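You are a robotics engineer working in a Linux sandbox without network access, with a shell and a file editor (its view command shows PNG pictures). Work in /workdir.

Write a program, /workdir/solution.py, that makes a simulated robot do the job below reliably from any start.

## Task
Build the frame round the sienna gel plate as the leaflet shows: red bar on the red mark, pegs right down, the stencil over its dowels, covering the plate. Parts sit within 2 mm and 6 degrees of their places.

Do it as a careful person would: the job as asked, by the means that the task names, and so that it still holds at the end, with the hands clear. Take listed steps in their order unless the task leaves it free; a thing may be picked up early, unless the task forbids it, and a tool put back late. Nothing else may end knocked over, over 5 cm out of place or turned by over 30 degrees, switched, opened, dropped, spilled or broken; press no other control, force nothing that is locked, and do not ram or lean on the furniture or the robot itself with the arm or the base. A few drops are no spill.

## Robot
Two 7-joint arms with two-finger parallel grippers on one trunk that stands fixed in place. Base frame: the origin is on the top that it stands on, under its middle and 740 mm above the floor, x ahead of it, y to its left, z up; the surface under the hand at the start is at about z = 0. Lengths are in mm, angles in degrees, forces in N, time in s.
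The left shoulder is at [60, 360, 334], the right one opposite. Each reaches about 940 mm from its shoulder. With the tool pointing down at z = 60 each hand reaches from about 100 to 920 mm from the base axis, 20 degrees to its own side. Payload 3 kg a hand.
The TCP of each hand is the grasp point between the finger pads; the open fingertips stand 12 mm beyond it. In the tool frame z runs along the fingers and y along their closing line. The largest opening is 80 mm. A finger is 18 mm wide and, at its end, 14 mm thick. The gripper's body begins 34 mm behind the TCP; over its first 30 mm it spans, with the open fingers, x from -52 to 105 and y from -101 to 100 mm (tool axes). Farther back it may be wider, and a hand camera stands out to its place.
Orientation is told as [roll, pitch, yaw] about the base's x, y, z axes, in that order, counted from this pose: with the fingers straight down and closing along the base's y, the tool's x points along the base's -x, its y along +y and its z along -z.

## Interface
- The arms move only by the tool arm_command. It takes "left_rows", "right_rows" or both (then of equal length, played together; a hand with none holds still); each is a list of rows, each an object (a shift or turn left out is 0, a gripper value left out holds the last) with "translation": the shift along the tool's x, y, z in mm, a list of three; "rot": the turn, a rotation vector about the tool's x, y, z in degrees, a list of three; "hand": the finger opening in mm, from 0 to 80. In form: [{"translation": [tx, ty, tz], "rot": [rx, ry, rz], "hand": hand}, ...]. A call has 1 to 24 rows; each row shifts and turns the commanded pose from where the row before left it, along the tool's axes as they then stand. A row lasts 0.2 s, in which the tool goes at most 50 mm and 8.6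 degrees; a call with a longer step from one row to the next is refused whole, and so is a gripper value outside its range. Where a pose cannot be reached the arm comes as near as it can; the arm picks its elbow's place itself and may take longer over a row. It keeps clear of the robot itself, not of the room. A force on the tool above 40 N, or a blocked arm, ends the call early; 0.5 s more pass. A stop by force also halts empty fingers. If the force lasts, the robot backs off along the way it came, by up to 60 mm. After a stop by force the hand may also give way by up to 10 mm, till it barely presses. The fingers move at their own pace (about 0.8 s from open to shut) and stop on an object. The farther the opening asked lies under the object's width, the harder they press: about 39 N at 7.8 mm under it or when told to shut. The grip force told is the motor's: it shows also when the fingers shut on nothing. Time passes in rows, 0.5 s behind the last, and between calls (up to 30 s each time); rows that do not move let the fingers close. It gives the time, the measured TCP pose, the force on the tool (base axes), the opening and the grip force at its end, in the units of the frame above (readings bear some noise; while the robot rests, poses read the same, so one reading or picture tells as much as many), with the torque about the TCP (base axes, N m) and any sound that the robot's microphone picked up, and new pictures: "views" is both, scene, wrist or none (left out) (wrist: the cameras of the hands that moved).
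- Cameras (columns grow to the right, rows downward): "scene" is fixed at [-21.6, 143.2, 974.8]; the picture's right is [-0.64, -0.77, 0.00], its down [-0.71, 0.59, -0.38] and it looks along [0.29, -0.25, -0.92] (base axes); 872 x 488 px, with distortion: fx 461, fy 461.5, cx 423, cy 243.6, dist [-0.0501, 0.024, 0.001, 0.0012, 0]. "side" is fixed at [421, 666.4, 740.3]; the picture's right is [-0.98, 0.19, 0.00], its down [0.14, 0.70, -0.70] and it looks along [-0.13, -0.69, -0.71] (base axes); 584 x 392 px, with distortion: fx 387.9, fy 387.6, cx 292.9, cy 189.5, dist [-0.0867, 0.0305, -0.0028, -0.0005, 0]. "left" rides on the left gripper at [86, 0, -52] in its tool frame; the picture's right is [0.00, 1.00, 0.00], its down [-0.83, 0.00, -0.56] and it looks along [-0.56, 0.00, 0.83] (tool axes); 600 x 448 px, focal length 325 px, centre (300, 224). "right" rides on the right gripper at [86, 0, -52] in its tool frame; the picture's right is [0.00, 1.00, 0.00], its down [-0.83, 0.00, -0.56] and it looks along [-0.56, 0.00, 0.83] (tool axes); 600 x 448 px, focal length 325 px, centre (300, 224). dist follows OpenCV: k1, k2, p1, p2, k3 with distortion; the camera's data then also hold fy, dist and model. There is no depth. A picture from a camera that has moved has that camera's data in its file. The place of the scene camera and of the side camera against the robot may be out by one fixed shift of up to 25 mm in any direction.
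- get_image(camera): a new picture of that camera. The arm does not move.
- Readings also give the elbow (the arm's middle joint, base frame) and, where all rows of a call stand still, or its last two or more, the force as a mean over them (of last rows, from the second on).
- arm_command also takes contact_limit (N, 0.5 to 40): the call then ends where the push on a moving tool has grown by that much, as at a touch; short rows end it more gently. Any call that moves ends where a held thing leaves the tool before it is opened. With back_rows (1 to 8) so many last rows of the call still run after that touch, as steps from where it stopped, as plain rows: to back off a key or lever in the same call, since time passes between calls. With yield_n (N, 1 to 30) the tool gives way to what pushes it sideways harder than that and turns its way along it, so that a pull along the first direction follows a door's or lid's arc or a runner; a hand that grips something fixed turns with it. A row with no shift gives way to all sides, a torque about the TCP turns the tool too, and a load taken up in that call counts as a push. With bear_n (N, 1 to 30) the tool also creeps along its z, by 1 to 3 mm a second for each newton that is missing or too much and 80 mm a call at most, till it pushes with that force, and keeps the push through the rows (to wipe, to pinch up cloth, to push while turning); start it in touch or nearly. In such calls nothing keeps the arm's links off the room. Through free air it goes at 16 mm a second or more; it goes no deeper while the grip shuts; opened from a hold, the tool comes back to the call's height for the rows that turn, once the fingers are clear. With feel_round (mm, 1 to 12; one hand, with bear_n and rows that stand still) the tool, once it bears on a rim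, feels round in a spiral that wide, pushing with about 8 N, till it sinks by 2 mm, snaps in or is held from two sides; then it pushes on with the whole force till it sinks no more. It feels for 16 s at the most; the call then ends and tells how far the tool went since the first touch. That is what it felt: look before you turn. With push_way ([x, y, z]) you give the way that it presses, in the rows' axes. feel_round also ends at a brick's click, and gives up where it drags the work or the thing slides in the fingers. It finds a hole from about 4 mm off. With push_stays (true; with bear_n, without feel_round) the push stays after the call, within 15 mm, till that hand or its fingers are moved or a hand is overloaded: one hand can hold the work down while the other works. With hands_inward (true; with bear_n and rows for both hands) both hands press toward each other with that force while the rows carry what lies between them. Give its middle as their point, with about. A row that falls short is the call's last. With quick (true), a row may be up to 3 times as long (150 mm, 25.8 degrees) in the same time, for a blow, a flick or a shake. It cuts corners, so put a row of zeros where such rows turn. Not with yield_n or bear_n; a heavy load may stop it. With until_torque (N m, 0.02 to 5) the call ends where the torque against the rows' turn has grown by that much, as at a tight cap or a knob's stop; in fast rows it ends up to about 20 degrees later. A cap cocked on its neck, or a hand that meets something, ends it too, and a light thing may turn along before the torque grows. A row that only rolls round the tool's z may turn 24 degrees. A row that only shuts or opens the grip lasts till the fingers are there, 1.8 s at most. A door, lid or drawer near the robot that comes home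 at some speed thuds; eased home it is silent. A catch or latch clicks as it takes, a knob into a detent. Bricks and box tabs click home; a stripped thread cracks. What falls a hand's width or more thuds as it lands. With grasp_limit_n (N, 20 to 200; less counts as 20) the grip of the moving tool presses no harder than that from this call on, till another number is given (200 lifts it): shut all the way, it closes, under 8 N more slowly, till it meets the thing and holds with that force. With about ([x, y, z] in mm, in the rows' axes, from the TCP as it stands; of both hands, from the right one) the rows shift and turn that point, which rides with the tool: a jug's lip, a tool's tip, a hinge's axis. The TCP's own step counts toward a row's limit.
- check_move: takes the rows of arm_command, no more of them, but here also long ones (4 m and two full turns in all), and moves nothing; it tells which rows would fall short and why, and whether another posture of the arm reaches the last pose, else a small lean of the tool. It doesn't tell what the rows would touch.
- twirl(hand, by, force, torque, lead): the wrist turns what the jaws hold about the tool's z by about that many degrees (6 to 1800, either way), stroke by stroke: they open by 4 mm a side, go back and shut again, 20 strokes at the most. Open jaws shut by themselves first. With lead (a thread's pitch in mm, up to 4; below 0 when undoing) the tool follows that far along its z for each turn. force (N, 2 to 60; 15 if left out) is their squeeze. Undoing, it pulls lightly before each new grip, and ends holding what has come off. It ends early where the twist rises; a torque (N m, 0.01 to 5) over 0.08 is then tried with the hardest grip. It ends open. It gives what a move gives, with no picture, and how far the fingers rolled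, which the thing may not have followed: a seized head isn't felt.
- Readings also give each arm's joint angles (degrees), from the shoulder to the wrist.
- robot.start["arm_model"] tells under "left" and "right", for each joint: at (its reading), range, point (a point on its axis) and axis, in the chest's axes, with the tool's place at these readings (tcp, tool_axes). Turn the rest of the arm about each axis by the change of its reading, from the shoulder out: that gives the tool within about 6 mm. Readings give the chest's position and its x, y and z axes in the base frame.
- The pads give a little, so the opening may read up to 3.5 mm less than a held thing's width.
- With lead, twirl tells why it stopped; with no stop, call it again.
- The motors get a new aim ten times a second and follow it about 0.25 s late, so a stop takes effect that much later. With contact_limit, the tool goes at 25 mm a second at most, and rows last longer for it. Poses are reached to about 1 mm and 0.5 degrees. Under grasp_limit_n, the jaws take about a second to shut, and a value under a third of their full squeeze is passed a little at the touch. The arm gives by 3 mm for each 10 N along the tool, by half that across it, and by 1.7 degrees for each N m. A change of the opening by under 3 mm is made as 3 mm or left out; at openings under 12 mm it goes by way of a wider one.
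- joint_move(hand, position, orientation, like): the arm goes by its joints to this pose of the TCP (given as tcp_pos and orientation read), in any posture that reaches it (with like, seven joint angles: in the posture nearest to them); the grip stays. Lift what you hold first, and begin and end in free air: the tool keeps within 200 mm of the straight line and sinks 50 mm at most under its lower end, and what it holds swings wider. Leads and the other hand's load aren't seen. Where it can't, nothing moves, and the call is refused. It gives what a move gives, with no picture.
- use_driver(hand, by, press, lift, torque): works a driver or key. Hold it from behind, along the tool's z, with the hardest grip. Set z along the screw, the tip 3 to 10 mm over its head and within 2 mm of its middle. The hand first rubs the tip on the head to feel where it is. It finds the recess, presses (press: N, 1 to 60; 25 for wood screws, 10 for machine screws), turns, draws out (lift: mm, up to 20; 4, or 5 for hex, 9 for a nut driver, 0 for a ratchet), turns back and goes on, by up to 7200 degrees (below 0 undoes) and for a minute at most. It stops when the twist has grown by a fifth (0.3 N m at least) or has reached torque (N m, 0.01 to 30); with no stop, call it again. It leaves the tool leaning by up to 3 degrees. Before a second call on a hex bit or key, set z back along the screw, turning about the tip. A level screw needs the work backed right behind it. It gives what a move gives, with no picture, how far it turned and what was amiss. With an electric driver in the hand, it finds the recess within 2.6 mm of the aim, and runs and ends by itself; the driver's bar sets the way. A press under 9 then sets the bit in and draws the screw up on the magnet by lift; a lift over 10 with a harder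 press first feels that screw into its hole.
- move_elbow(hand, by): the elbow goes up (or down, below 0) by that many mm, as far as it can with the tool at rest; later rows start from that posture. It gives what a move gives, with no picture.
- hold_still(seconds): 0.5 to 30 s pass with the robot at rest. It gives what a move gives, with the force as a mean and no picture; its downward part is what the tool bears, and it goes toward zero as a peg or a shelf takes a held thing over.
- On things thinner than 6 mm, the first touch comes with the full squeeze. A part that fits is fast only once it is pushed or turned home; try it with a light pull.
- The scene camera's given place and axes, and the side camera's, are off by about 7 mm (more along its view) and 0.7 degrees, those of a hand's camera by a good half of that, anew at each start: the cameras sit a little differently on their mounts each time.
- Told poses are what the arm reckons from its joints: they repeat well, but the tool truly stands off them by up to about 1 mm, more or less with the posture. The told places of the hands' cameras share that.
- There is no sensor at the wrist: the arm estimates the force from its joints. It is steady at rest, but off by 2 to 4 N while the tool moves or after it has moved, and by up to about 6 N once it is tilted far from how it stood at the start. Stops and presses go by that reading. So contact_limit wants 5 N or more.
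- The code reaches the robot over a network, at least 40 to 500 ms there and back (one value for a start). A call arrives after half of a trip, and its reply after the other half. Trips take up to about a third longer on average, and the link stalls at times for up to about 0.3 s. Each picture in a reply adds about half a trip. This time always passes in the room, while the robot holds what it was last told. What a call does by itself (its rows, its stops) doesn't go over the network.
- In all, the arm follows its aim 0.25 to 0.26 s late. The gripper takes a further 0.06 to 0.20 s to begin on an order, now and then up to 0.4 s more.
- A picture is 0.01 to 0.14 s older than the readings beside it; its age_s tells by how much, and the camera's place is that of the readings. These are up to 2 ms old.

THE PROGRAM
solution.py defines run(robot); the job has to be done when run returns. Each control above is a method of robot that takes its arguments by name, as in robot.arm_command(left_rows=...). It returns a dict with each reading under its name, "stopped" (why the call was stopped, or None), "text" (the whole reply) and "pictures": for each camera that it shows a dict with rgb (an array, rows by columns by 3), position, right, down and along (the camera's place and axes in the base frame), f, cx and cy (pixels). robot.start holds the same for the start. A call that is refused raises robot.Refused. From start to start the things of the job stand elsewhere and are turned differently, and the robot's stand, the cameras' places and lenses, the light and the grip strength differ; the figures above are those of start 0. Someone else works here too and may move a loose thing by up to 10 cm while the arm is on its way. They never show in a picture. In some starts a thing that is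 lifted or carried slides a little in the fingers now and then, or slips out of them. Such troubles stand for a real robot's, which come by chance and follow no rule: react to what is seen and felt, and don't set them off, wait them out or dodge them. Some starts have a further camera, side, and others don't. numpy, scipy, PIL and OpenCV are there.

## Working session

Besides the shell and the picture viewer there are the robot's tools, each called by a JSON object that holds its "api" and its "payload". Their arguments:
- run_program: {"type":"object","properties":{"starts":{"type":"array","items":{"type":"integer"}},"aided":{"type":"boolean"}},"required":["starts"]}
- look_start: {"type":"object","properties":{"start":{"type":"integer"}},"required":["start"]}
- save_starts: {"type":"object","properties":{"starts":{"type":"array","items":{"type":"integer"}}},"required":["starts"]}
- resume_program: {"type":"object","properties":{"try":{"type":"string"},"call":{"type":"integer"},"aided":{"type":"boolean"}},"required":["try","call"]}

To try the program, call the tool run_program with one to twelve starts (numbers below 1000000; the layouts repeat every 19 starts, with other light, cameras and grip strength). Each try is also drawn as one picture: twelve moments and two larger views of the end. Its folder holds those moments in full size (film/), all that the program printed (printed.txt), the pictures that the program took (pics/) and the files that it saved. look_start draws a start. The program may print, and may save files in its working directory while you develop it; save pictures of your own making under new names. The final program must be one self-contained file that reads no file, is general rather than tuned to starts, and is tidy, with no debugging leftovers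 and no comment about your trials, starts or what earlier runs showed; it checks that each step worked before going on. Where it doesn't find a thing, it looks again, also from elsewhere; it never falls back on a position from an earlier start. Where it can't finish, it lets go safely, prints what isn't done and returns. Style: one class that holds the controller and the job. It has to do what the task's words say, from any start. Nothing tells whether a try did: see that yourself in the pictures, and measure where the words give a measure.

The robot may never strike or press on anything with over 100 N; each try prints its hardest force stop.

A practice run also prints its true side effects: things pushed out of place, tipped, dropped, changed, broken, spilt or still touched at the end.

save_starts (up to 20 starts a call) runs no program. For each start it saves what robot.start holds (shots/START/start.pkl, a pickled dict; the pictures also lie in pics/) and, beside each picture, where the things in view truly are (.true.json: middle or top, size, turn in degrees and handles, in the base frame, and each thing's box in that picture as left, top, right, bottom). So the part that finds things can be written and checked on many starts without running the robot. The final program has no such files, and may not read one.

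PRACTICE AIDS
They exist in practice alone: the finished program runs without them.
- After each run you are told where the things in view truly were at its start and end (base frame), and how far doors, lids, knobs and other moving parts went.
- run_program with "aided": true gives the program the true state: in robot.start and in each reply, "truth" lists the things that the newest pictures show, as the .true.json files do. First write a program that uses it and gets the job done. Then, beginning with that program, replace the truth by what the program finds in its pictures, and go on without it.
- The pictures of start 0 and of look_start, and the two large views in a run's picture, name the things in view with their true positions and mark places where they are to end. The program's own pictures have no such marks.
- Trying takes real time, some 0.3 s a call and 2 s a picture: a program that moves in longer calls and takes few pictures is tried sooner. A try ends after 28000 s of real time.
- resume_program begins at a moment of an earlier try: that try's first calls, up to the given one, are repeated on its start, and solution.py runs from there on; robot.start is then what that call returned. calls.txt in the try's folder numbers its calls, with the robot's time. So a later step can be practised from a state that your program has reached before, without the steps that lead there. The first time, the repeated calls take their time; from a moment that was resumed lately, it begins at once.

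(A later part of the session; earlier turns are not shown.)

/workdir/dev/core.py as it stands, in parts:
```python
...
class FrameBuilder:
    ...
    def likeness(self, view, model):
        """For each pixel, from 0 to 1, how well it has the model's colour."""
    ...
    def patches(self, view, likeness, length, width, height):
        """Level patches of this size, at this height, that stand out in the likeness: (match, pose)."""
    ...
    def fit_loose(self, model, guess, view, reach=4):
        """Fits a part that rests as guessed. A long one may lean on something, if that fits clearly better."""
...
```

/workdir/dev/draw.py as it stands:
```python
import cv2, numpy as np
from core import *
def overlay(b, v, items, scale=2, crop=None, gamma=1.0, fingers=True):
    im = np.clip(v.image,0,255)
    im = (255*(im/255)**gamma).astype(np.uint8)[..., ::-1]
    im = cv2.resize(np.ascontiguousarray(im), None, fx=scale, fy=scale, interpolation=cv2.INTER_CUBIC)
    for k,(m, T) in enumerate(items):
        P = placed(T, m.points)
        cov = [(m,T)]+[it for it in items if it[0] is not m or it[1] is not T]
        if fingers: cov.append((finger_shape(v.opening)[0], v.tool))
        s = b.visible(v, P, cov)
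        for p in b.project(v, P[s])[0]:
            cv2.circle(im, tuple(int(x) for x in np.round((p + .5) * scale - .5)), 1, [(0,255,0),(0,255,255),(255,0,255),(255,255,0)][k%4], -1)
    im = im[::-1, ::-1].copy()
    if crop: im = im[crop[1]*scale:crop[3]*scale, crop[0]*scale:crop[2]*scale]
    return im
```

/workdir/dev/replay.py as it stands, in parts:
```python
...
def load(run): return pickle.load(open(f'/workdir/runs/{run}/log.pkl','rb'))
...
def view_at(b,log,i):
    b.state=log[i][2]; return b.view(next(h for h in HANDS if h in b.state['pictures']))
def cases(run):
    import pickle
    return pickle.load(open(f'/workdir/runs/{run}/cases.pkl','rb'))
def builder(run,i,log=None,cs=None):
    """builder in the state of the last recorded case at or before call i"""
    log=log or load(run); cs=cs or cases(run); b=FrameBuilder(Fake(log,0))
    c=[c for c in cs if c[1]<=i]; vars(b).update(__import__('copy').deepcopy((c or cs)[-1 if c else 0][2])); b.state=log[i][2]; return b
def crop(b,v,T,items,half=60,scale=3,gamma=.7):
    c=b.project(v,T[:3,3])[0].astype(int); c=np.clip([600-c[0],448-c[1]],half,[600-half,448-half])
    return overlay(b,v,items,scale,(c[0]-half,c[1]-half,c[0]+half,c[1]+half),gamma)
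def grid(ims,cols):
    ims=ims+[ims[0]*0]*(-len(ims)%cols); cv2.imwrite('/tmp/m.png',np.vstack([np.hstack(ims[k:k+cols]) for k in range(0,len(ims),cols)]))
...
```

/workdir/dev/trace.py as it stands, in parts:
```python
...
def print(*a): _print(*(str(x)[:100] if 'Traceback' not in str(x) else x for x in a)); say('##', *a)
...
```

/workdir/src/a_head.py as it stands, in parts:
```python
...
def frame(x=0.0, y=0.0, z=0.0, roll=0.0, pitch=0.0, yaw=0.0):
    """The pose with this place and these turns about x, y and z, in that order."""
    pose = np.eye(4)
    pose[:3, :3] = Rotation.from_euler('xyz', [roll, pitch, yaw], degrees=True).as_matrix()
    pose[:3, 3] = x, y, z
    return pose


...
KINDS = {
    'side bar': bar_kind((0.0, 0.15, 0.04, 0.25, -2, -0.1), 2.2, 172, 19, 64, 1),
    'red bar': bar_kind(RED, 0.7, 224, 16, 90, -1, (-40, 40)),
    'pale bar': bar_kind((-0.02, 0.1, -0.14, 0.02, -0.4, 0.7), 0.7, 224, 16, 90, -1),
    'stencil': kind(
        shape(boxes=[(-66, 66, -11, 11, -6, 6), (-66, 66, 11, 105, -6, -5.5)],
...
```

{"api": "run_program", "payload": {"starts": [19,22,33,35], "aided": true}}

```text
start 19: the program ran to its end; ended at 1567 s after 617 calls; force stops 0; side effects: none; picture: runs/031_start19/film.png
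truly, at the start (base frame, mm): dark side bar middle [385.0, 183.0, 22.0], turned -88.0 degrees; dark side bar middle [385.0, -167.0, 22.0], turned -92.0 degrees; pale front bar middle [385.0, -227.0, 20.0], turned 1.0 degrees; red back bar middle [385.0, -287.0, 20.0], turned -1.0 degrees; yellow peg middle [245.0, -167.0, 30.0], turned -90.0 degrees; yellow peg middle [245.0, -217.0, 30.0], turned -90.0 degrees; yellow peg middle [245.0, -267.0, 30.0], turned -90.0 degrees; yellow peg middle [245.0, -317.0, 30.0], turned -90.0 degrees; register dowel middle [232.0, 155.0, 30.0], turned 81.0 degrees; register dowel middle [245.0, 258.0, 30.0], turned -90.0 degrees; framed pebble stencil middle [351.0, 309.0, 19.0], turned -145.0 degrees; frame leaflet middle [620.0, 8.0, 133.0], turned -90.0 degrees; gel plate base middle [320.0, 8.0, 26.0], turned -90.0 degrees; frame project board middle [355.0, 8.0, 16.0], turned -90.0 degrees; spotted cloth middle [332.0, 521.0, 15.0], its own corners [[468.0, 591.0, 1.0], [253.0, 601.0, 1.0], [205.0, 443.0, 1.0], [448.0, 453.0, 2.0]], 38% lying open
truly, at the end (base frame, mm): dark side bar middle [319.0, -83.0, 31.0], turned -90.0 degrees; dark side bar middle [351.0, -49.0, 50.0], turned -91.0 degrees; pale front bar middle [385.0, -227.0, 20.0], turned 1.0 degrees; red back bar middle [385.0, -287.0, 20.0], turned -1.0 degrees; yellow peg middle [245.0, -167.0, 30.0], turned -90.0 degrees; yellow peg middle [245.0, -217.0, 30.0], turned -90.0 degrees; yellow peg middle [245.0, -267.0, 30.0], turned -90.0 degrees; yellow peg middle [245.0, -317.0, 30.0], turned -90.0 degrees; register dowel middle [232.0, 155.0, 30.0], turned 81.0 degrees; register dowel middle [245.0, 258.0, 30.0], turned -90.0 degrees; framed pebble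 stencil middle [351.0, 309.0, 19.0], turned -145.0 degrees; teal t-shirt middle [329.0, -496.0, 32.0], its own corners (two of the hem, then the upper outer ends) [[241.0, -504.0, 2.0], [314.0, -491.0, 1.0], [374.0, -594.0, 1.0], [270.0, -420.0, 1.0]], the middle of its top edge [416.0, -519.0, 2.0], 21% lying open; spotted cloth middle [332.0, 521.0, 15.0], its own corners [[468.0, 591.0, 1.0], [253.0, 601.0, 1.0], [205.0, 443.0, 1.0], [448.0, 453.0, 2.0]], 38% lying open
Fitting a side bar: dropped on purpose
Fitting a side bar: dropped on purpose
Fitting a side bar: the side bar is not where it was seen
Fitting a side bar: the side bar rests otherwise than it seemed
Fitting a side bar: the side bar is not where it was seen
Fitting a side bar: the side bar is not where it was seen
Fitting a side bar: no side bar is found
Fitting a side bar: the side bar is not where it was seen
Fitting a side bar: the side bar rests otherwise than it seemed
Fitting a side bar: the side bar is not where it was seen
Fitting a side bar: the side bar is not where it was seen
Fitting a side bar: no side bar is found
Fitting a side bar: the side bar is not where it was seen
Not done: side bar, red bar, pale bar, peg, peg, peg, peg, dowel, dowel, stencil.
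cpu 305 s

start 22: the program ran to its end; ended at 1401 s after 673 calls; force stops 0; side effects: none; picture: runs/031_start22/film.png
truly, at the start (base frame, mm): dark side bar middle [385.0, 183.0, 22.0], turned -88.0 degrees; dark side bar middle [385.0, -167.0, 22.0], turned -92.0 degrees; pale front bar middle [385.0, -227.0, 20.0], turned 1.0 degrees; red back bar middle [385.0, -287.0, 20.0], turned -1.0 degrees; yellow peg middle [245.0, -167.0, 30.0], turned -90.0 degrees; yellow peg middle [245.0, -217.0, 30.0], turned -90.0 degrees; yellow peg middle [245.0, -267.0, 30.0], turned -90.0 degrees; yellow peg middle [245.0, -317.0, 30.0], turned -90.0 degrees; register dowel middle [206.0, 153.0, 30.0], turned 176.0 degrees; register dowel middle [219.0, 264.0, 30.0], turned -11.0 degrees; framed pebble stencil middle [422.0, 298.0, 19.0], turned -49.0 degrees; frame leaflet middle [620.0, 8.0, 133.0], turned -90.0 degrees; frame project board middle [355.0, 8.0, 16.0], turned -90.0 degrees; gel plate base middle [320.0, 8.0, 26.0], turned -90.0 degrees; teal t-shirt middle [329.0, -496.0, 32.0], its own corners (two of the hem, then the upper outer ends) [[241.0, -504.0, 2.0], [314.0, -491.0, 1.0], [374.0, -594.0, 1.0], [270.0, -420.0, 1.0]], the middle of its top edge [416.0, -519.0, 2.0], 21% lying open; spotted cloth middle [332.0, 521.0, 15.0], its own corners [[468.0, 591.0, 1.0], [253.0, 601.0, 1.0], [205.0, 443.0, 1.0], [448.0, 453.0, 2.0]], 38% lying open
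truly, at the end (base frame, mm): dark side bar middle [319.0, -82.0, 31.0], turned -90.0 degrees; dark side bar middle [388.0, -168.0, 22.0], turned 11.0 degrees; pale front bar middle [385.0, -227.0, 20.0], turned 1.0 degrees; red back bar middle [385.0, -287.0, 20.0], turned -1.0 degrees; yellow peg middle [245.0, -167.0, 30.0], turned -90.0 degrees; yellow peg middle [245.0, -217.0, 30.0], turned -90.0 degrees; yellow peg middle [245.0, -267.0, 30.0], turned -90.0 degrees; yellow peg middle [245.0, -317.0, 30.0], turned -90.0 degrees; register dowel middle [206.0, 153.0, 30.0], turned 176.0 degrees; register dowel middle [219.0, 264.0, 30.0], turned -11.0 degrees; framed pebble stencil middle [422.0, 298.0, 19.0], turned -49.0 degrees; teal t-shirt middle [329.0, -496.0, 32.0], its own corners (two of the hem, then the upper outer ends) [[241.0, -504.0, 2.0], [314.0, -491.0, 1.0], [374.0, -594.0, 1.0], [270.0, -420.0, 1.0]], the middle of its top edge [416.0, -519.0, 2.0], 21% lying open; spotted cloth middle [332.0, 521.0, 15.0], its own corners [[468.0, 591.0, 1.0], [253.0, 601.0, 1.0], [205.0, 443.0, 1.0], [448.0, 453.0, 2.0]], 38% lying open
Fitting a side bar: dropped on purpose
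Fitting a side bar: no hand can take the side bar
Fitting a side bar: no hand can take the side bar
Fitting a side bar: no hand can take the side bar
Fitting a side bar: no hand can take the side bar
Fitting a side bar: the side bar rests otherwise than it seemed
Fitting a side bar: no hand can take the side bar
Fitting a side bar: the side bar rests otherwise than it seemed
Fitting a side bar: no hand can take the side bar
Fitting a side bar: the side bar rests otherwise than it seemed
Fitting a side bar: no hand can take the side bar
Fitting a side bar: no hand can take the side bar
Fitting a side bar: no side bar is found
Not done: side bar, red bar, pale bar, peg, peg, peg, peg, dowel, dowel, stencil.
cpu 334 s

start 33: the program ran to its end; ended at 1395 s after 753 calls; force stops 0; side effects: none; picture: runs/031_start33/film.png
truly, at the start (base frame, mm): dark side bar middle [420.0, 118.0, 22.0], turned -96.0 degrees; dark side bar middle [385.0, -267.0, 22.0], turned -92.0 degrees; pale front bar middle [385.0, -327.0, 20.0], turned 1.0 degrees; red back bar middle [414.0, -418.0, 20.0], turned 161.0 degrees; yellow peg middle [245.0, -267.0, 30.0], turned -90.0 degrees; yellow peg middle [245.0, -317.0, 30.0], turned -90.0 degrees; yellow peg middle [245.0, -367.0, 30.0], turned -90.0 degrees; yellow peg middle [245.0, -417.0, 30.0], turned -90.0 degrees; register dowel middle [245.0, 98.0, 30.0], turned -90.0 degrees; register dowel middle [279.0, 202.0, 30.0], turned -7.0 degrees; framed pebble stencil middle [486.0, 219.0, 19.0], turned 94.0 degrees; frame leaflet middle [620.0, -92.0, 133.0], turned -90.0 degrees; teal t-shirt middle [329.0, -596.0, 32.0], its own corners (two of the hem, then the upper outer ends) [[242.0, -603.0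, 2.0], [314.0, -591.0, 1.0], [374.0, -694.0, 1.0], [270.0, -520.0, 1.0]], the middle of its top edge [416.0, -619.0, 2.0], 21% lying open; frame project board middle [355.0, -92.0, 16.0], turned -90.0 degrees; gel plate base middle [320.0, -92.0, 26.0], turned -90.0 degrees
truly, at the end (base frame, mm): dark side bar middle [319.0, -182.0, 31.0], turned -90.0 degrees; dark side bar middle [319.0, -3.0, 31.0], turned -90.0 degrees; pale front bar middle [255.0, -93.0, 32.0], turned 90.0 degrees; red back bar middle [384.0, -92.0, 32.0], turned -90.0 degrees; yellow peg middle [255.0, -3.0, 34.0], turned -37.0 degrees; yellow peg middle [383.0, -3.0, 34.0], turned -90.0 degrees; yellow peg middle [415.0, 59.0, 19.0], turned 172.0 degrees; yellow peg middle [255.0, -183.0, 34.0], turned -91.0 degrees; register dowel middle [245.0, 98.0, 30.0], turned -90.0 degrees; register dowel middle [279.0, 202.0, 30.0], turned -7.0 degrees; framed pebble stencil middle [486.0, 219.0, 19.0], turned 94.0 degrees; teal t-shirt middle [329.0, -596.0, 32.0], its own corners (two of the hem, then the upper outer ends) [[242.0, -603.0, 2.0], [314.0, -591.0, 1.0], [374.0, -694.0, 1.0], [270.0, -520.0, 1.0]], the middle of its top edge [416.0, -619.0, 2.0], 21% lying open; spotted cloth middle [332.0, 421.0, 15.0], its own corners [[468.0, 491.0, 1.0], [253.0, 501.0, 1.0], [205.0, 343.0, 1.0], [448.0, 353.0, 2.0]], 38% lying open
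Fitting a side bar: dropped on purpose
Fitting a side bar: dropped on purpose
Fitting a side bar: the side bar is not where it was seen
Fitting a side bar: the side bar is not where it was seen
Fitting a side bar: no side bar is found
Fitting a red bar: dropped on purpose
Fitting a pale bar: dropped on purpose
Fitting a peg: dropped on purpose
Fitting a peg: dropped on purpose
Fitting a peg: the peg is not seen in the fingers
Fitting a peg: dropped on purpose
Fitting a peg: the left arm did not get out of the way
Fitting a peg: the left arm did not get out of the way
Fitting a peg: the left arm did not get out of the way
Fitting a peg: the left arm did not get out of the way
Fitting a peg: the left arm did not get out of the way
Fitting a peg: the left arm did not get out of the way
Fitting a peg: the left arm did not get out of the way
Fitting a peg: the left arm did not get out of the way
Fitting a peg: the left arm did not get out of the way
Fitting a peg: the left arm did not get out of the way
Fitting a peg: the left arm did not get out of the way
Fitting a peg: the left arm did not get out of the way
Clearing the hands: the left arm did not get out of the way
Clearing the hands: the left arm did not get out of the way
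Not done: peg, dowel, dowel, stencil.
cpu 147 s

start 35: the program ran to its end; ended at 1655 s after 703 calls; force stops 0; side effects: none; picture: runs/031_start35/film.png
truly, at the start (base frame, mm): dark side bar middle [385.0, 33.0, 22.0], turned -88.0 degrees; dark side bar middle [385.0, -317.0, 22.0], turned -92.0 degrees; pale front bar middle [385.0, -377.0, 20.0], turned 1.0 degrees; red back bar middle [385.0, -437.0, 20.0], turned -1.0 degrees; yellow peg middle [245.0, -317.0, 30.0], turned -90.0 degrees; yellow peg middle [245.0, -367.0, 30.0], turned -90.0 degrees; yellow peg middle [245.0, -417.0, 30.0], turned -90.0 degrees; yellow peg middle [245.0, -467.0, 30.0], turned -90.0 degrees; register dowel middle [154.0, 22.0, 18.0], turned 72.0 degrees; register dowel middle [279.0, 143.0, 30.0], turned 37.0 degrees; framed pebble stencil middle [438.0, 150.0, 19.0], turned 7.0 degrees; frame leaflet middle [620.0, -142.0, 133.0], turned -90.0 degrees; teal t-shirt middle [329.0, -646.0, 32.0], its own corners (two of the hem, then the upper outer ends) [[241.0, -654.0, 2.0], [314.0, -641.0, 1.0], [374.0, -744.0, 1.0], [270.0, -570.0, 1.0]], the middle of its top edge [416.0, -669.0, 2.0], 21% lying open; gel plate base middle [320.0, -142.0, 26.0], turned -90.0 degrees; frame project board middle [355.0, -142.0, 16.0], turned -90.0 degrees
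truly, at the end (base frame, mm): dark side bar middle [321.0, -233.0, 31.0], turned -90.0 degrees; dark side bar middle [391.0, 33.0, 22.0], turned 93.0 degrees; pale front bar middle [385.0, -377.0, 20.0], turned 1.0 degrees; red back bar middle [385.0, -437.0, 20.0], turned -1.0 degrees; yellow peg middle [245.0, -317.0, 30.0], turned -90.0 degrees; yellow peg middle [245.0, -367.0, 30.0], turned -90.0 degrees; yellow peg middle [245.0, -417.0, 30.0], turned -90.0 degrees; yellow peg middle [245.0, -467.0, 30.0], turned -90.0 degrees; register dowel middle [154.0, 22.0, 18.0], turned 72.0 degrees; register dowel middle [279.0, 143.0, 30.0], turned 37.0 degrees; framed pebble stencil middle [438.0, 150.0, 19.0], turned 8.0 degrees; teal t-shirt middle [329.0, -646.0, 32.0], its own corners (two of the hem, then the upper outer ends) [[241.0, -654.0, 2.0], [314.0, -641.0, 1.0], [374.0, -744.0, 1.0], [270.0, -570.0, 1.0]], the middle of its top edge [416.0, -669.0, 2.0], 21% lying open; spotted cloth middle [332.0, 371.0, 15.0], its own corners [[468.0, 441.0, 1.0], [253.0, 451.0, 1.0], [205.0, 293.0, 1.0], [448.0, 303.0, 2.0]], 38% lying open
Fitting a side bar: dropped on purpose
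Fitting a side bar: the side bar does not sit right down
Fitting a side bar: no hand can take the side bar
Fitting a side bar: no hand can take the side bar
Fitting a side bar: no hand can take the side bar
Fitting a side bar: no hand can take the side bar
Fitting a side bar: no side bar is found
Fitting a side bar: stopped in row 4 (left hand): the held thing left the tool; the commanded pose i
Fitting a side bar: no hand can take the side bar
Fitting a side bar: no hand can take the side bar
Fitting a side bar: no hand can take the side bar
Fitting a side bar: no hand can take the side bar
Fitting a side bar: no side bar is found
Fitting a side bar: no hand can take the side bar
Not done: side bar, red bar, pale bar, peg, peg, peg, peg, dowel, dowel, stencil.
cpu 322 s
```

```bash
cd /workdir; for s in 19 22 35; do echo == $s; grep -v "note_parts: *$\|recover: done\|calibrate\|way_round" runs/031_start$s/trace.txt | cut -c1-190 | sed -n '3,34p'; done
```

```text
== 19
  21   48s plan: side bar (384.5 -167.0 22.4|z 0.00 -0.00 1.00|x178) -> left cost 0.5 open 38 grip (384.5 -167.0 36.9|z -0.00 0.00 -1.00|x-2) put (320.6 -81.7 45.6|z 0.00 0.00 -1.00|x0)
  24   62s look_again: side bar (386.0 -167.0 22.1|z -0.00 -0.00 1.00|x178) q0.79 ERR[1.0 0.0 0.1] t0/0
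  27   69s look_again: side bar (385.6 -166.8 21.7|z -0.00 -0.00 1.00|x178) q0.70 ERR[0.6 0.2 -0.3] t0/0
  28   71s grasp: left w19.1 f30 held (-0.5 0.0 15.2|z -0.00 0.00 -1.00|x-180)
## DROP side bar [374.8 -152.8 84.1] [([374.0, -153.0, 22.0], 0)]
## Fitting a side bar: dropped on purpose
  38   90s plan: side bar (385.3 183.7 22.4|z 0.00 0.00 1.00|x2) -> right cost 0.9 open 38 grip (385.3 183.7 36.9|z -0.00 -0.00 -1.00|x2) put (320.6 -81.7 45.6|z 0.00 -0.00 -1.00|x0)
  41  101s look_again: side bar (384.9 183.4 22.1|z -0.00 0.00 1.00|x2) q0.80 ERR[-0.1 0.4 0.1] t0/0
  44  108s look_again: side bar (384.9 183.3 21.8|z -0.00 0.00 1.00|x2) q0.68 ERR[-0.1 0.3 -0.2] t0/0
  45  110s grasp: right w19.1 f30 held (-0.0 0.0 15.7|z 0.01 0.00 -1.00|x0)
  49  118s fit_load: side bar held (0.1 -0.0 14.8|z 0.01 0.00 -1.00|x0) w19.1 ERR[-0.2 0.1 -0.5] t0/1
  58  146s measure: side bar err mean [-0.4 0.0 0.2] max 0.4 base [319.6 7.6 24.5] ERR[0.4 0.7 0.2] t0/0
  61  151s note_parts: red 0.76(385,-287,21) pale0.56(385,-227,21) sten0.85(378,271,20) peg0.63(245,-317,31) peg0.57(249,-268,30) peg0.56(245,-167,31) peg0.53(245,-217,31) dowe0.49(233,156,3
  62  151s plan: side bar (373.4 -152.9 22.3|z 0.00 -0.00 1.00|x179) -> right cost 2.0 open 38 grip (373.4 -152.9 38.8|z -0.00 0.00 -1.00|x-1) put (319.4 97.6 47.5|z 0.00 0.00 -1.00|x0)
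  65  164s look_again: side bar (373.7 -152.8 22.1|z -0.00 0.00 1.00|x179) q0.77 ERR[-0.3 0.2 0.1] t0/0
  68  171s look_again: side bar (373.7 -152.6 21.7|z -0.00 0.00 1.00|x179) q0.65 ERR[-0.3 0.4 -0.3] t0/0
  69  173s grasp: right w18.9 f30 held (0.0 0.0 17.3|z -0.01 -0.01 -1.00|x180)
## DROP side bar [351.2 -48.2 102.7] [([319.0, -83.0, 31.0], 0), ([351.0, -49.0, 50.0], 0)]
## Fitting a side bar: dropped on purpose
  80  196s note_parts: red 0.76(385,-287,21) pale0.56(385,-227,21) sten0.85(378,271,20) peg0.63(245,-317,31) peg0.57(249,-268,30) peg0.56(245,-167,31) peg0.53(245,-217,31) dowe0.49(233,156,3
  85  216s note_parts: red 0.76(385,-287,21) pale0.56(385,-227,21) sten0.85(378,271,20) peg0.63(245,-317,31) peg0.57(249,-268,30) peg0.56(245,-167,31) peg0.53(245,-217,31) dowe0.49(233,156,3
  88  223s note_parts: red 0.76(385,-287,21) pale0.56(385,-227,21) sten0.85(378,271,20) peg0.63(245,-317,31) peg0.57(249,-268,30) peg0.56(245,-167,31) peg0.53(245,-217,31) dowe0.49(233,156,3
  93  236s note_parts: red 0.76(385,-287,21) pale0.56(385,-227,21) sten0.85(378,271,20) peg0.63(245,-317,31) peg0.57(249,-268,30) peg0.56(245,-167,31) peg0.53(245,-217,31) dowe0.49(233,156,3
  94  236s plan: side bar (362.4 -48.7 49.4|z -0.00 -0.00 1.00|x179) -> right cost 0.5 open 38 grip (362.4 -48.7 63.9|z 0.00 0.00 -1.00|x-1) put (319.4 97.6 45.5|z -0.00 0.00 -1.00|x0)
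## Fitting a side bar: the side bar is not where it was seen
  99  255s recover: hover q0.42 (362.3 -48.3 49.4|z 0.00 -0.00 1.00|x179) ERR[11.3 0.7 -0.6] t0/0 !!
 103  265s note_parts: red 0.76(385,-287,21) pale0.56(385,-227,21) sten0.85(378,271,20) peg0.63(245,-317,31) peg0.57(249,-268,30) peg0.56(245,-167,31) peg0.53(245,-217,31) dowe0.49(233,156,3
 108  280s note_parts: red 0.76(385,-287,21) pale0.56(385,-227,21) sten0.85(378,271,20) peg0.63(245,-317,31) peg0.57(249,-268,30) peg0.56(245,-167,31) peg0.53(245,-217,31) dowe0.49(233,156,3
 113  294s note_parts: red 0.76(385,-287,21) pale0.56(385,-227,21) sten0.85(378,271,20) peg0.63(245,-317,31) peg0.57(249,-268,30) peg0.56(245,-167,31) peg0.53(245,-217,31) dowe0.49(233,156,3
 118  310s note_parts: red 0.76(385,-287,21) pale0.56(385,-227,21) sten0.85(378,271,20) peg0.63(245,-317,31) peg0.57(249,-268,30) peg0.56(245,-167,31) peg0.53(245,-217,31) dowe0.49(233,156,3
 123  324s note_parts: red 0.76(385,-287,21) pale0.56(385,-227,21) sten0.85(378,271,20) peg0.63(245,-317,31) peg0.57(249,-268,30) peg0.56(245,-167,31) peg0.53(245,-217,31) dowe0.49(233,156,3
 128  335s note_parts: red 0.76(385,-287,21) pale0.56(385,-227,21) sten0.85(378,271,20) peg0.63(245,-317,31) peg0.57(249,-268,30) peg0.56(245,-167,31) peg0.53(245,-217,31) dowe0.49(233,156,3
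== 22
  20   40s note_parts: side0.77(386,-166,21) side0.71(385,183,21) red 0.77(385,-286,20) pale0.61(385,-226,20) sten0.75(458,329,19) peg0.65(245,-315,30) peg0.60(246,-165,30) peg0.52(245,-266,
  21   40s plan: side bar (385.7 -166.1 21.5|z 0.00 -0.00 1.00|x178) -> left cost 0.5 open 38 grip (385.7 -166.1 36.0|z -0.00 0.00 -1.00|x-2) put (320.4 -82.1 45.3|z 0.00 -0.00 -1.00|x-0)
  24   52s look_again: side bar (385.0 -166.9 21.3|z -0.00 0.00 1.00|x178) q0.85 ERR[0.0 0.1 -0.7] t0/0
  28   59s grasp: left w19.2 f40 held (-0.1 0.0 14.9|z 0.00 -0.01 -1.00|x180)
## DROP side bar [352.8 -124.2 87.7] [([352.0, -138.0, 22.0], 90)]
## Fitting a side bar: dropped on purpose
  38   74s plan: side bar (385.1 183.0 21.4|z 0.00 0.00 1.00|x2) -> right cost 0.9 open 38 grip (385.1 183.0 35.9|z -0.00 -0.00 -1.00|x2) put (320.4 -82.1 45.3|z -0.00 -0.00 -1.00|x-0)
  41   83s look_again: side bar (384.3 182.7 21.4|z 0.00 0.00 1.00|x2) q0.87 ERR[-0.7 -0.3 -0.6] t0/0
  45   90s grasp: right w18.8 f40 held (0.7 0.0 14.7|z -0.00 -0.00 -1.00|x-0)
  49   97s fit_load: side bar held (1.2 -0.0 15.9|z -0.01 -0.00 -1.00|x-0) w18.8 ERR[-0.5 -0.5 -0.5] t0/0
  58  120s measure: side bar err mean [-0.3 -0.0 -0.0] max 0.3 base [319.3 8.8 23.8] ERR[-0.6 0.8 -0.7] t0/0
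  61  124s note_parts: red 0.77(385,-286,20) pale0.61(385,-226,20) sten0.75(458,329,19) peg0.65(245,-315,30) peg0.60(246,-165,30) peg0.52(245,-266,30) peg0.50(246,-215,30) dowe0.67(201,148,1
  64  130s plan: side bar (385.4 -184.0 22.0|z -0.07 -1.00 0.00|x176) -> left cost 2.5 open 26 grip (385.5 -184.0 36.5|z -0.01 -0.00 -1.00|x-4) put (388.2 -167.6 36.3|z -0.00 -0.00 -1.00|x-4
  67  139s look_again: side bar (385.3 -184.6 21.1|z -0.07 -1.00 0.00|x176) q0.83 ERR[-0.7 0.4 -0.9] t90/90
  70  145s look_again: side bar (385.8 -184.6 21.3|z -0.07 -1.00 0.00|x176) q0.73 ERR[-0.2 0.4 -0.7] t90/90
  71  146s grasp: left w18.1 f40 held (0.3 0.0 14.3|z -0.00 1.00 -0.00|x-180)
## Fitting a side bar: no hand can take the side bar
  84  172s note_parts: red 0.77(385,-286,20) pale0.61(385,-226,20) sten0.75(458,329,19) peg0.65(245,-315,30) peg0.60(246,-165,30) peg0.52(245,-266,30) peg0.50(246,-215,30) dowe0.67(201,148,1
  87  180s plan: side bar (388.4 -167.0 22.2|z -0.09 -1.00 -0.00|x175) -> left cost 0.5 open 38 grip (388.6 -167.1 36.7|z -0.01 0.00 -1.00|x-5) put (388.2 -167.6 36.3|z -0.00 0.00 -1.00|x-5)
  90  189s look_again: side bar (388.6 -167.3 21.3|z -0.08 -1.00 -0.00|x175) q0.83 ERR[-0.4 0.7 -0.7] t90/90
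  93  195s look_again: side bar (388.9 -167.5 21.2|z -0.09 -1.00 -0.00|x175) q0.71 ERR[-0.1 0.5 -0.8] t90/90
  94  196s grasp: left w18.1 f40 held (0.8 0.0 15.2|z -0.00 1.00 -0.00|x-180)
## Fitting a side bar: no hand can take the side bar
 107  220s note_parts: red 0.77(385,-286,20) pale0.61(385,-226,20) sten0.75(458,329,19) peg0.65(245,-315,30) peg0.60(246,-165,30) peg0.52(245,-266,30) peg0.50(246,-215,30) dowe0.67(201,148,1
 110  228s note_parts: red 0.77(385,-286,20) pale0.61(385,-226,20) sten0.75(458,329,19) peg0.65(245,-315,30) peg0.60(246,-165,30) peg0.52(245,-266,30) peg0.50(246,-215,30) dowe0.67(201,148,1
 115  238s note_parts: red 0.77(385,-286,20) pale0.61(385,-226,20) sten0.75(458,329,19) peg0.65(245,-315,30) peg0.60(246,-165,30) peg0.52(245,-266,30) peg0.50(246,-215,30) dowe0.67(201,148,1
 120  248s note_parts: red 0.77(385,-286,20) pale0.61(385,-226,20) sten0.75(458,329,19) peg0.65(245,-315,30) peg0.60(246,-165,30) peg0.52(245,-266,30) peg0.50(246,-215,30) dowe0.67(201,148,1
 123  252s note_parts: red 0.77(385,-286,20) pale0.61(385,-226,20) sten0.75(458,329,19) peg0.65(245,-315,30) peg0.60(246,-165,30) peg0.52(245,-266,30) peg0.50(246,-215,30) dowe0.67(201,148,1
 128  262s note_parts: red 0.77(385,-286,20) pale0.61(385,-226,20) sten0.75(458,329,19) peg0.65(245,-315,30) peg0.60(246,-165,30) peg0.52(245,-266,30) peg0.50(246,-215,30) dowe0.67(201,148,1
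 133  273s note_parts: red 0.77(385,-286,20) pale0.61(385,-226,20) sten0.75(458,329,19) peg0.65(245,-315,30) peg0.60(246,-165,30) peg0.52(245,-266,30) peg0.50(246,-215,30) dowe0.67(201,148,1
 138  283s note_parts: red 0.77(385,-286,20) pale0.61(385,-226,20) sten0.75(458,329,19) peg0.65(245,-315,30) peg0.60(246,-165,30) peg0.52(245,-266,30) peg0.50(246,-215,30) dowe0.67(201,148,1
 141  291s note_parts: red 0.77(385,-286,20) pale0.61(385,-226,20) sten0.75(458,329,19) peg0.65(245,-315,30) peg0.60(246,-165,30) peg0.52(245,-266,30) peg0.50(246,-215,30) dowe0.67(201,148,1
== 35
  23   53s plan: side bar (383.1 -317.7 21.4|z 0.00 0.00 1.00|x178) -> left cost 1.3 open 38 grip (383.1 -317.7 35.9|z -0.00 -0.00 -1.00|x-2) put (320.6 -232.2 45.2|z -0.00 -0.00 -1.00|x0)
  26   68s look_again: side bar (385.0 -316.7 21.4|z 0.00 -0.00 1.00|x178) q0.83 ERR[0.0 0.3 -0.6] t0/0
  30   76s grasp: left w19.2 f30 held (0.4 0.0 14.0|z -0.00 -0.00 -1.00|x180)
## DROP side bar [342.0 -260.2 88.8] [([342.0, -261.0, 34.0], 0)]
## Fitting a side bar: dropped on purpose
  38   87s plan: side bar (385.9 32.4 21.5|z -0.00 0.00 1.00|x2) -> left cost 0.5 open 38 grip (385.9 32.4 36.0|z 0.00 -0.00 -1.00|x2) put (320.6 -232.2 45.2|z -0.00 -0.00 -1.00|x0)
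  40   94s look_again: side bar (384.9 33.0 21.6|z 0.00 -0.00 1.00|x2) q0.83 ERR[-0.1 0.0 -0.4] t0/0
  44  102s grasp: left w19.2 f30 held (0.3 0.0 14.8|z 0.00 0.00 -1.00|x-0)
  48  110s fit_load: side bar held (0.4 -0.0 15.3|z 0.00 0.01 -1.00|x-0) w19.2 ERR[0.0 0.3 -0.8] t0/0
  57  138s measure: side bar err mean [-0.3 -2.0 2.0] max 3.9 base [321.1 -142.7 24.2] ERR[0.9 -0.1 0.7] t10/9 !!
## Fitting a side bar: the side bar does not sit right down
  58  138s plan: side bar (320.9 -234.1 32.7|z -0.00 0.17 0.99|x-0) -> left cost 3.0 open 38 grip (267.9 -231.2 46.9|z 0.00 -0.17 -0.99|x-0) put (268.1 -232.8 45.2|z 0.00 0.00 -1.00|x0)
  61  148s look_again: side bar (320.6 -234.3 32.8|z -0.00 0.16 0.99|x-1) q0.68 ERR[0.6 -0.3 0.8] t9/9
  64  155s look_again: side bar (320.0 -234.3 31.7|z -0.00 0.16 0.99|x-0) q0.70 ERR[-0.0 -0.3 -0.3] t9/9
  65  157s grasp: left w19.2 f30 held (52.8 0.0 15.5|z -0.00 -0.00 -1.00|x-1)
  69  164s fit_load: side bar held (52.5 -0.5 15.9|z 0.00 -0.00 -1.00|x-1) w19.2 ERR[-0.1 -0.3 -0.4] t0/0
  78  190s measure: side bar err mean [0.4 -0.3 -0.1] max 0.4 base [320.8 -142.9 24.1] ERR[0.5 -0.2 -0.4] t0/0
  83  200s note_parts: red 0.82(384,-438,20) pale0.65(384,-378,20) sten0.77(432,196,19) peg0.79(244,-418,30) peg0.76(245,-468,30) peg0.67(244,-369,30) peg0.58(244,-318,30) dowe0.61(155,21,18
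  86  208s plan: side bar (345.1 -304.9 21.5|z -0.00 0.00 -1.00|x4) -> left cost 1.0 open 38 grip (345.1 -304.9 36.0|z -0.00 0.00 -1.00|x4) put (390.4 33.3 36.1|z -0.00 0.00 -1.00|x4)
  89  219s look_again: side bar (346.0 -304.3 21.6|z -0.00 0.00 -1.00|x4) q0.85 ERR[-0.0 -0.3 -0.4] t0/0
  92  226s look_again: side bar (346.4 -304.5 21.6|z -0.00 0.00 -1.00|x4) q0.68 ERR[0.4 -0.5 -0.4] t0/0
  93  228s grasp: left w19.2 f30 held (0.6 0.0 14.8|z 0.00 -0.00 1.00|x0)
## Fitting a side bar: no hand can take the side bar
 106  259s note_parts: red 0.82(384,-438,20) pale0.65(384,-378,20) sten0.77(432,196,19) peg0.79(244,-418,30) peg0.76(245,-468,30) peg0.67(244,-369,30) peg0.58(244,-318,30) dowe0.61(155,21,18
 109  266s note_parts: red 0.82(384,-438,20) pale0.65(384,-378,20) sten0.77(432,196,19) peg0.79(244,-418,30) peg0.76(245,-468,30) peg0.67(244,-369,30) peg0.58(244,-318,30) dowe0.61(155,21,18
 112  273s note_parts: red 0.82(384,-438,20) pale0.65(384,-378,20) sten0.77(432,196,19) peg0.79(244,-418,30) peg0.76(245,-468,30) peg0.67(244,-369,30) peg0.58(244,-318,30) dowe0.61(155,21,18
 115  281s note_parts: red 0.82(384,-438,20) pale0.65(384,-378,20) sten0.77(432,196,19) peg0.79(244,-418,30) peg0.76(245,-468,30) peg0.67(244,-369,30) peg0.58(244,-318,30) dowe0.61(155,21,18
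 118  288s note_parts: red 0.82(384,-438,20) pale0.65(384,-378,20) sten0.77(432,196,19) peg0.79(244,-418,30) peg0.76(245,-468,30) peg0.67(244,-369,30) peg0.58(244,-318,30) dowe0.61(155,21,18
 121  297s note_parts: red 0.82(384,-438,20) pale0.65(384,-378,20) sten0.77(432,196,19) peg0.79(244,-418,30) peg0.76(245,-468,30) peg0.67(244,-369,30) peg0.58(244,-318,30) dowe0.61(155,21,18
 124  303s note_parts: red 0.82(384,-438,20) pale0.65(384,-378,20) sten0.77(432,196,19) peg0.79(244,-418,30) peg0.76(245,-468,30) peg0.67(244,-369,30) peg0.58(244,-318,30) dowe0.61(155,21,18
 129  313s note_parts: red 0.82(384,-438,20) pale0.65(384,-378,20) sten0.77(432,196,19) peg0.79(244,-418,30) peg0.76(245,-468,30) peg0.67(244,-369,30) peg0.58(244,-318,30) dowe0.61(155,21,18
 130  313s plan: side bar (391.2 32.8 21.4|z 0.00 -0.00 -1.00|x4) -> left cost 0.5 open 38 grip (391.2 32.8 35.9|z 0.00 -0.00 -1.00|x4) put (390.4 33.3 36.1|z 0.00 -0.00 -1.00|x4)
```

```bash
cd /workdir && cat > /tmp/a.py <<'E'
import sys; sys.path.insert(0,'dev')
from replay import *
run='031_start19'; log=load(run); cs=cases(run); ims=[]; m=KINDS['side bar']; T=frame(351,-49,49.5,yaw=179)
for i in (80,88,93,97):
    b=builder(run,i,log,cs); v=view_at(b,log,i)
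    lk=b.likeness(v,m); P=[(round(a,2),np.round(p[:2,3])) for a,p in b.patches(v,lk,172,20,31)]
    print(i,np.round(v.camera[:3,3]),'q',b.fit_loose(m,T,v)[1],P)
    ims.append(crop(b,v,T,[],half=130,scale=1.4)); v.image=np.dstack([lk*255]*3); ims.append(crop(b,v,T,[],half=130,scale=1.4))
grid(ims,4)
E
sed -i 's/scale=1.4/scale=1/g' /tmp/a.py; python /tmp/a.py; grep -v "note_parts\|recover: done" runs/031_start33/trace.txt | awk '$1>330 || /^##/' | cut -c1-180 | sed -n '1,200p' | tail -62 | head -42
```

```text
80 [349. -45. 283.] q 0.7400331912299822 [(0.6, array([361., -50.])), (0.54, array([315., -83.])), (0.4, array([231., -34.])), (0.43, array([262., -14.])), (0.44, array([405., -34.])), (0.49, array([365., -13.])), (0.42, array([364.,  27.]))]
88 [234.   1. 282.] q 0.7405328886304529 [(0.55, array([492., -87.])), (0.59, array([395., -55.])), (0.56, array([441., -56.])), (0.54, array([511., -55.])), (0.51, array([356., -87.])), (0.5, array([-36.,  37.])), (0.52, array([303., -86.]))]
93 [ 398. -159.  263.] q 0.8321696400979515 [(0.63, array([146., -78.])), (0.75, array([355., -34.])), (0.55, array([230., -78.])), (0.55, array([266., -75.])), (0.55, array([331., -80.])), (0.51, array([114., -95.])), (0.33, array([645., -50.]))]
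97 [452. -53. 182.] q 0.788014707061966 [(0.38, array([348., -57.])), (0.35, array([416., -32.])), (0.3, array([312., -85.])), (0.34, array([ 87., -80.])), (0.4, array([261., -32.])), (0.39, array([111.,  31.])), (0.36, array([224., -91.]))]
 650 1226s grasp: right w34.4 f36 held (-0.2 0.0 8.0|z 0.01 -0.99 -0.14|x-89)
 651 1228s way_round: [445.6 56.4]
 657 1240s plan: peg (323.6 82.6 19.3|z 0.95 0.31 0.00|x18) -> right cost 0.6 open 34 grip (313.1 79.2 27.1|z 0.00 0.00 -1.00|x-162) put (435.0 -13.3 122.7|z 0.00 0.71 -0.71|x-90)
 659 1245s look_again: peg (321.0 82.1 19.3|z 0.95 0.30 0.00|x18) q0.72 ERR[-1.0 0.1 0.3] t90/80 !!
 662 1250s look_again: peg (318.9 81.4 19.3|z 0.95 0.30 0.00|x18) q0.55 ERR[-3.1 -0.6 0.3] t90/80 !!
 663 1251s grasp: right w6.5 f36 held (-9.0 0.0 8.6|z -1.00 -0.01 0.00|x0)
 664 1253s way_round: [444.4 -13.3]
 666 1258s fit_load: peg held (-6.3 -0.1 8.4|z -1.00 -0.01 0.01|x0) w6.5 ERR[0.4 -4.6 -3.7] t45/35 !!
 669 1266s fit: stand_up peg q0.31 [-0.9 1.5 -1.8 -0.2 -0.0 0.0] !!
 672 1270s grasp: left w14.7 f36 held (0.6 0.0 22.5|z 0.01 -0.00 -1.00|x-0)
 676 1278s way_round: [444.3 55.6] [255.3 56.1]
 679 1284s fit_load: peg held (0.6 0.1 22.2|z 0.01 0.00 -1.00|x75) w14.7 ERR[-0.2 1.4 -5.4] t0/11 !!
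 695 1306s push_down: short 11.1 off [-0.1 0.3 11.0] !!
## [stop] 696 stopped in row 3 (left hand): it sank and bears again, or is held from two sides; the commanded pose is now th
 700 1318s push_down: short -2.5 off [0.4 3.3 -2.5]
 706 1329s measure: peg err mean [-0.5 -1.1 1.7] max 1.9 base [319.5 -93.3 24.3] ERR[0.4 -1.1 -0.6] t1/2 !!
 707 1329s reaches: left NO (255.6 -3.2 63.4|z 0.00 0.00 -1.00|x60) left hand would fall short: row 2, 3, 4 (row 2: joint 1 at its end (1 is at the shoulder); short by 15.0 mm and 
 718 1347s push_down: short 0.3 off [0.3 0.2 0.4]
 722 1355s measure: peg err mean [-0.0 -0.7 -0.3] max 0.7 base [319.5 -93.6 24.6] ERR[0.6 -1.1 -0.3] t1/1
 725 1359s plan: peg (415.1 57.6 20.1|z -0.03 0.99 0.14|x92) -> none !!
## [stop] 727 stopped (left hand): the arm was blocked (hand on something outside); the commanded pose is now the measured o
## Fitting a peg: the left arm did not get out of the way
 727 1364s plan: peg (415.1 57.6 20.1|z -0.03 0.99 0.14|x92) -> none !!
## [stop] 729 stopped (left hand): the arm was blocked (hand on something outside); the commanded pose is now the measured o
## Fitting a peg: the left arm did not get out of the way
 729 1366s plan: peg (415.1 57.6 20.1|z -0.03 0.99 0.14|x92) -> none !!
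## [stop] 731 stopped (left hand): the arm was blocked; the commanded pose is now the measured one
## Fitting a peg: the left arm did not get out of the way
 731 1368s plan: peg (415.1 57.6 20.1|z -0.03 0.99 0.14|x92) -> none !!
## [stop] 733 stopped (left hand): the arm was blocked; the commanded pose is now the measured one
## Fitting a peg: the left arm did not get out of the way
 733 1371s plan: peg (415.1 57.6 20.1|z -0.03 0.99 0.14|x92) -> none !!
## [stop] 735 stopped (left hand): the arm was blocked (hand on something outside); the commanded pose is now the measured o
## Fitting a peg: the left arm did not get out of the way
 735 1373s plan: peg (415.1 57.6 20.1|z -0.03 0.99 0.14|x92) -> none !!
## [stop] 737 stopped (left hand): the arm was blocked; the commanded pose is now the measured one
## Fitting a peg: the left arm did not get out of the way
 737 1376s plan: peg (415.1 57.6 20.1|z -0.03 0.99 0.14|x92) -> none !!
## [stop] 739 stopped (left hand): the arm was blocked; the commanded pose is now the measured one
## Fitting a peg: the left arm did not get out of the way
 739 1378s plan: peg (415.1 57.6 20.1|z -0.03 0.99 0.14|x92) -> none !!
## [stop] 741 stopped (left hand): the arm was blocked; the commanded pose is now the measured one
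```

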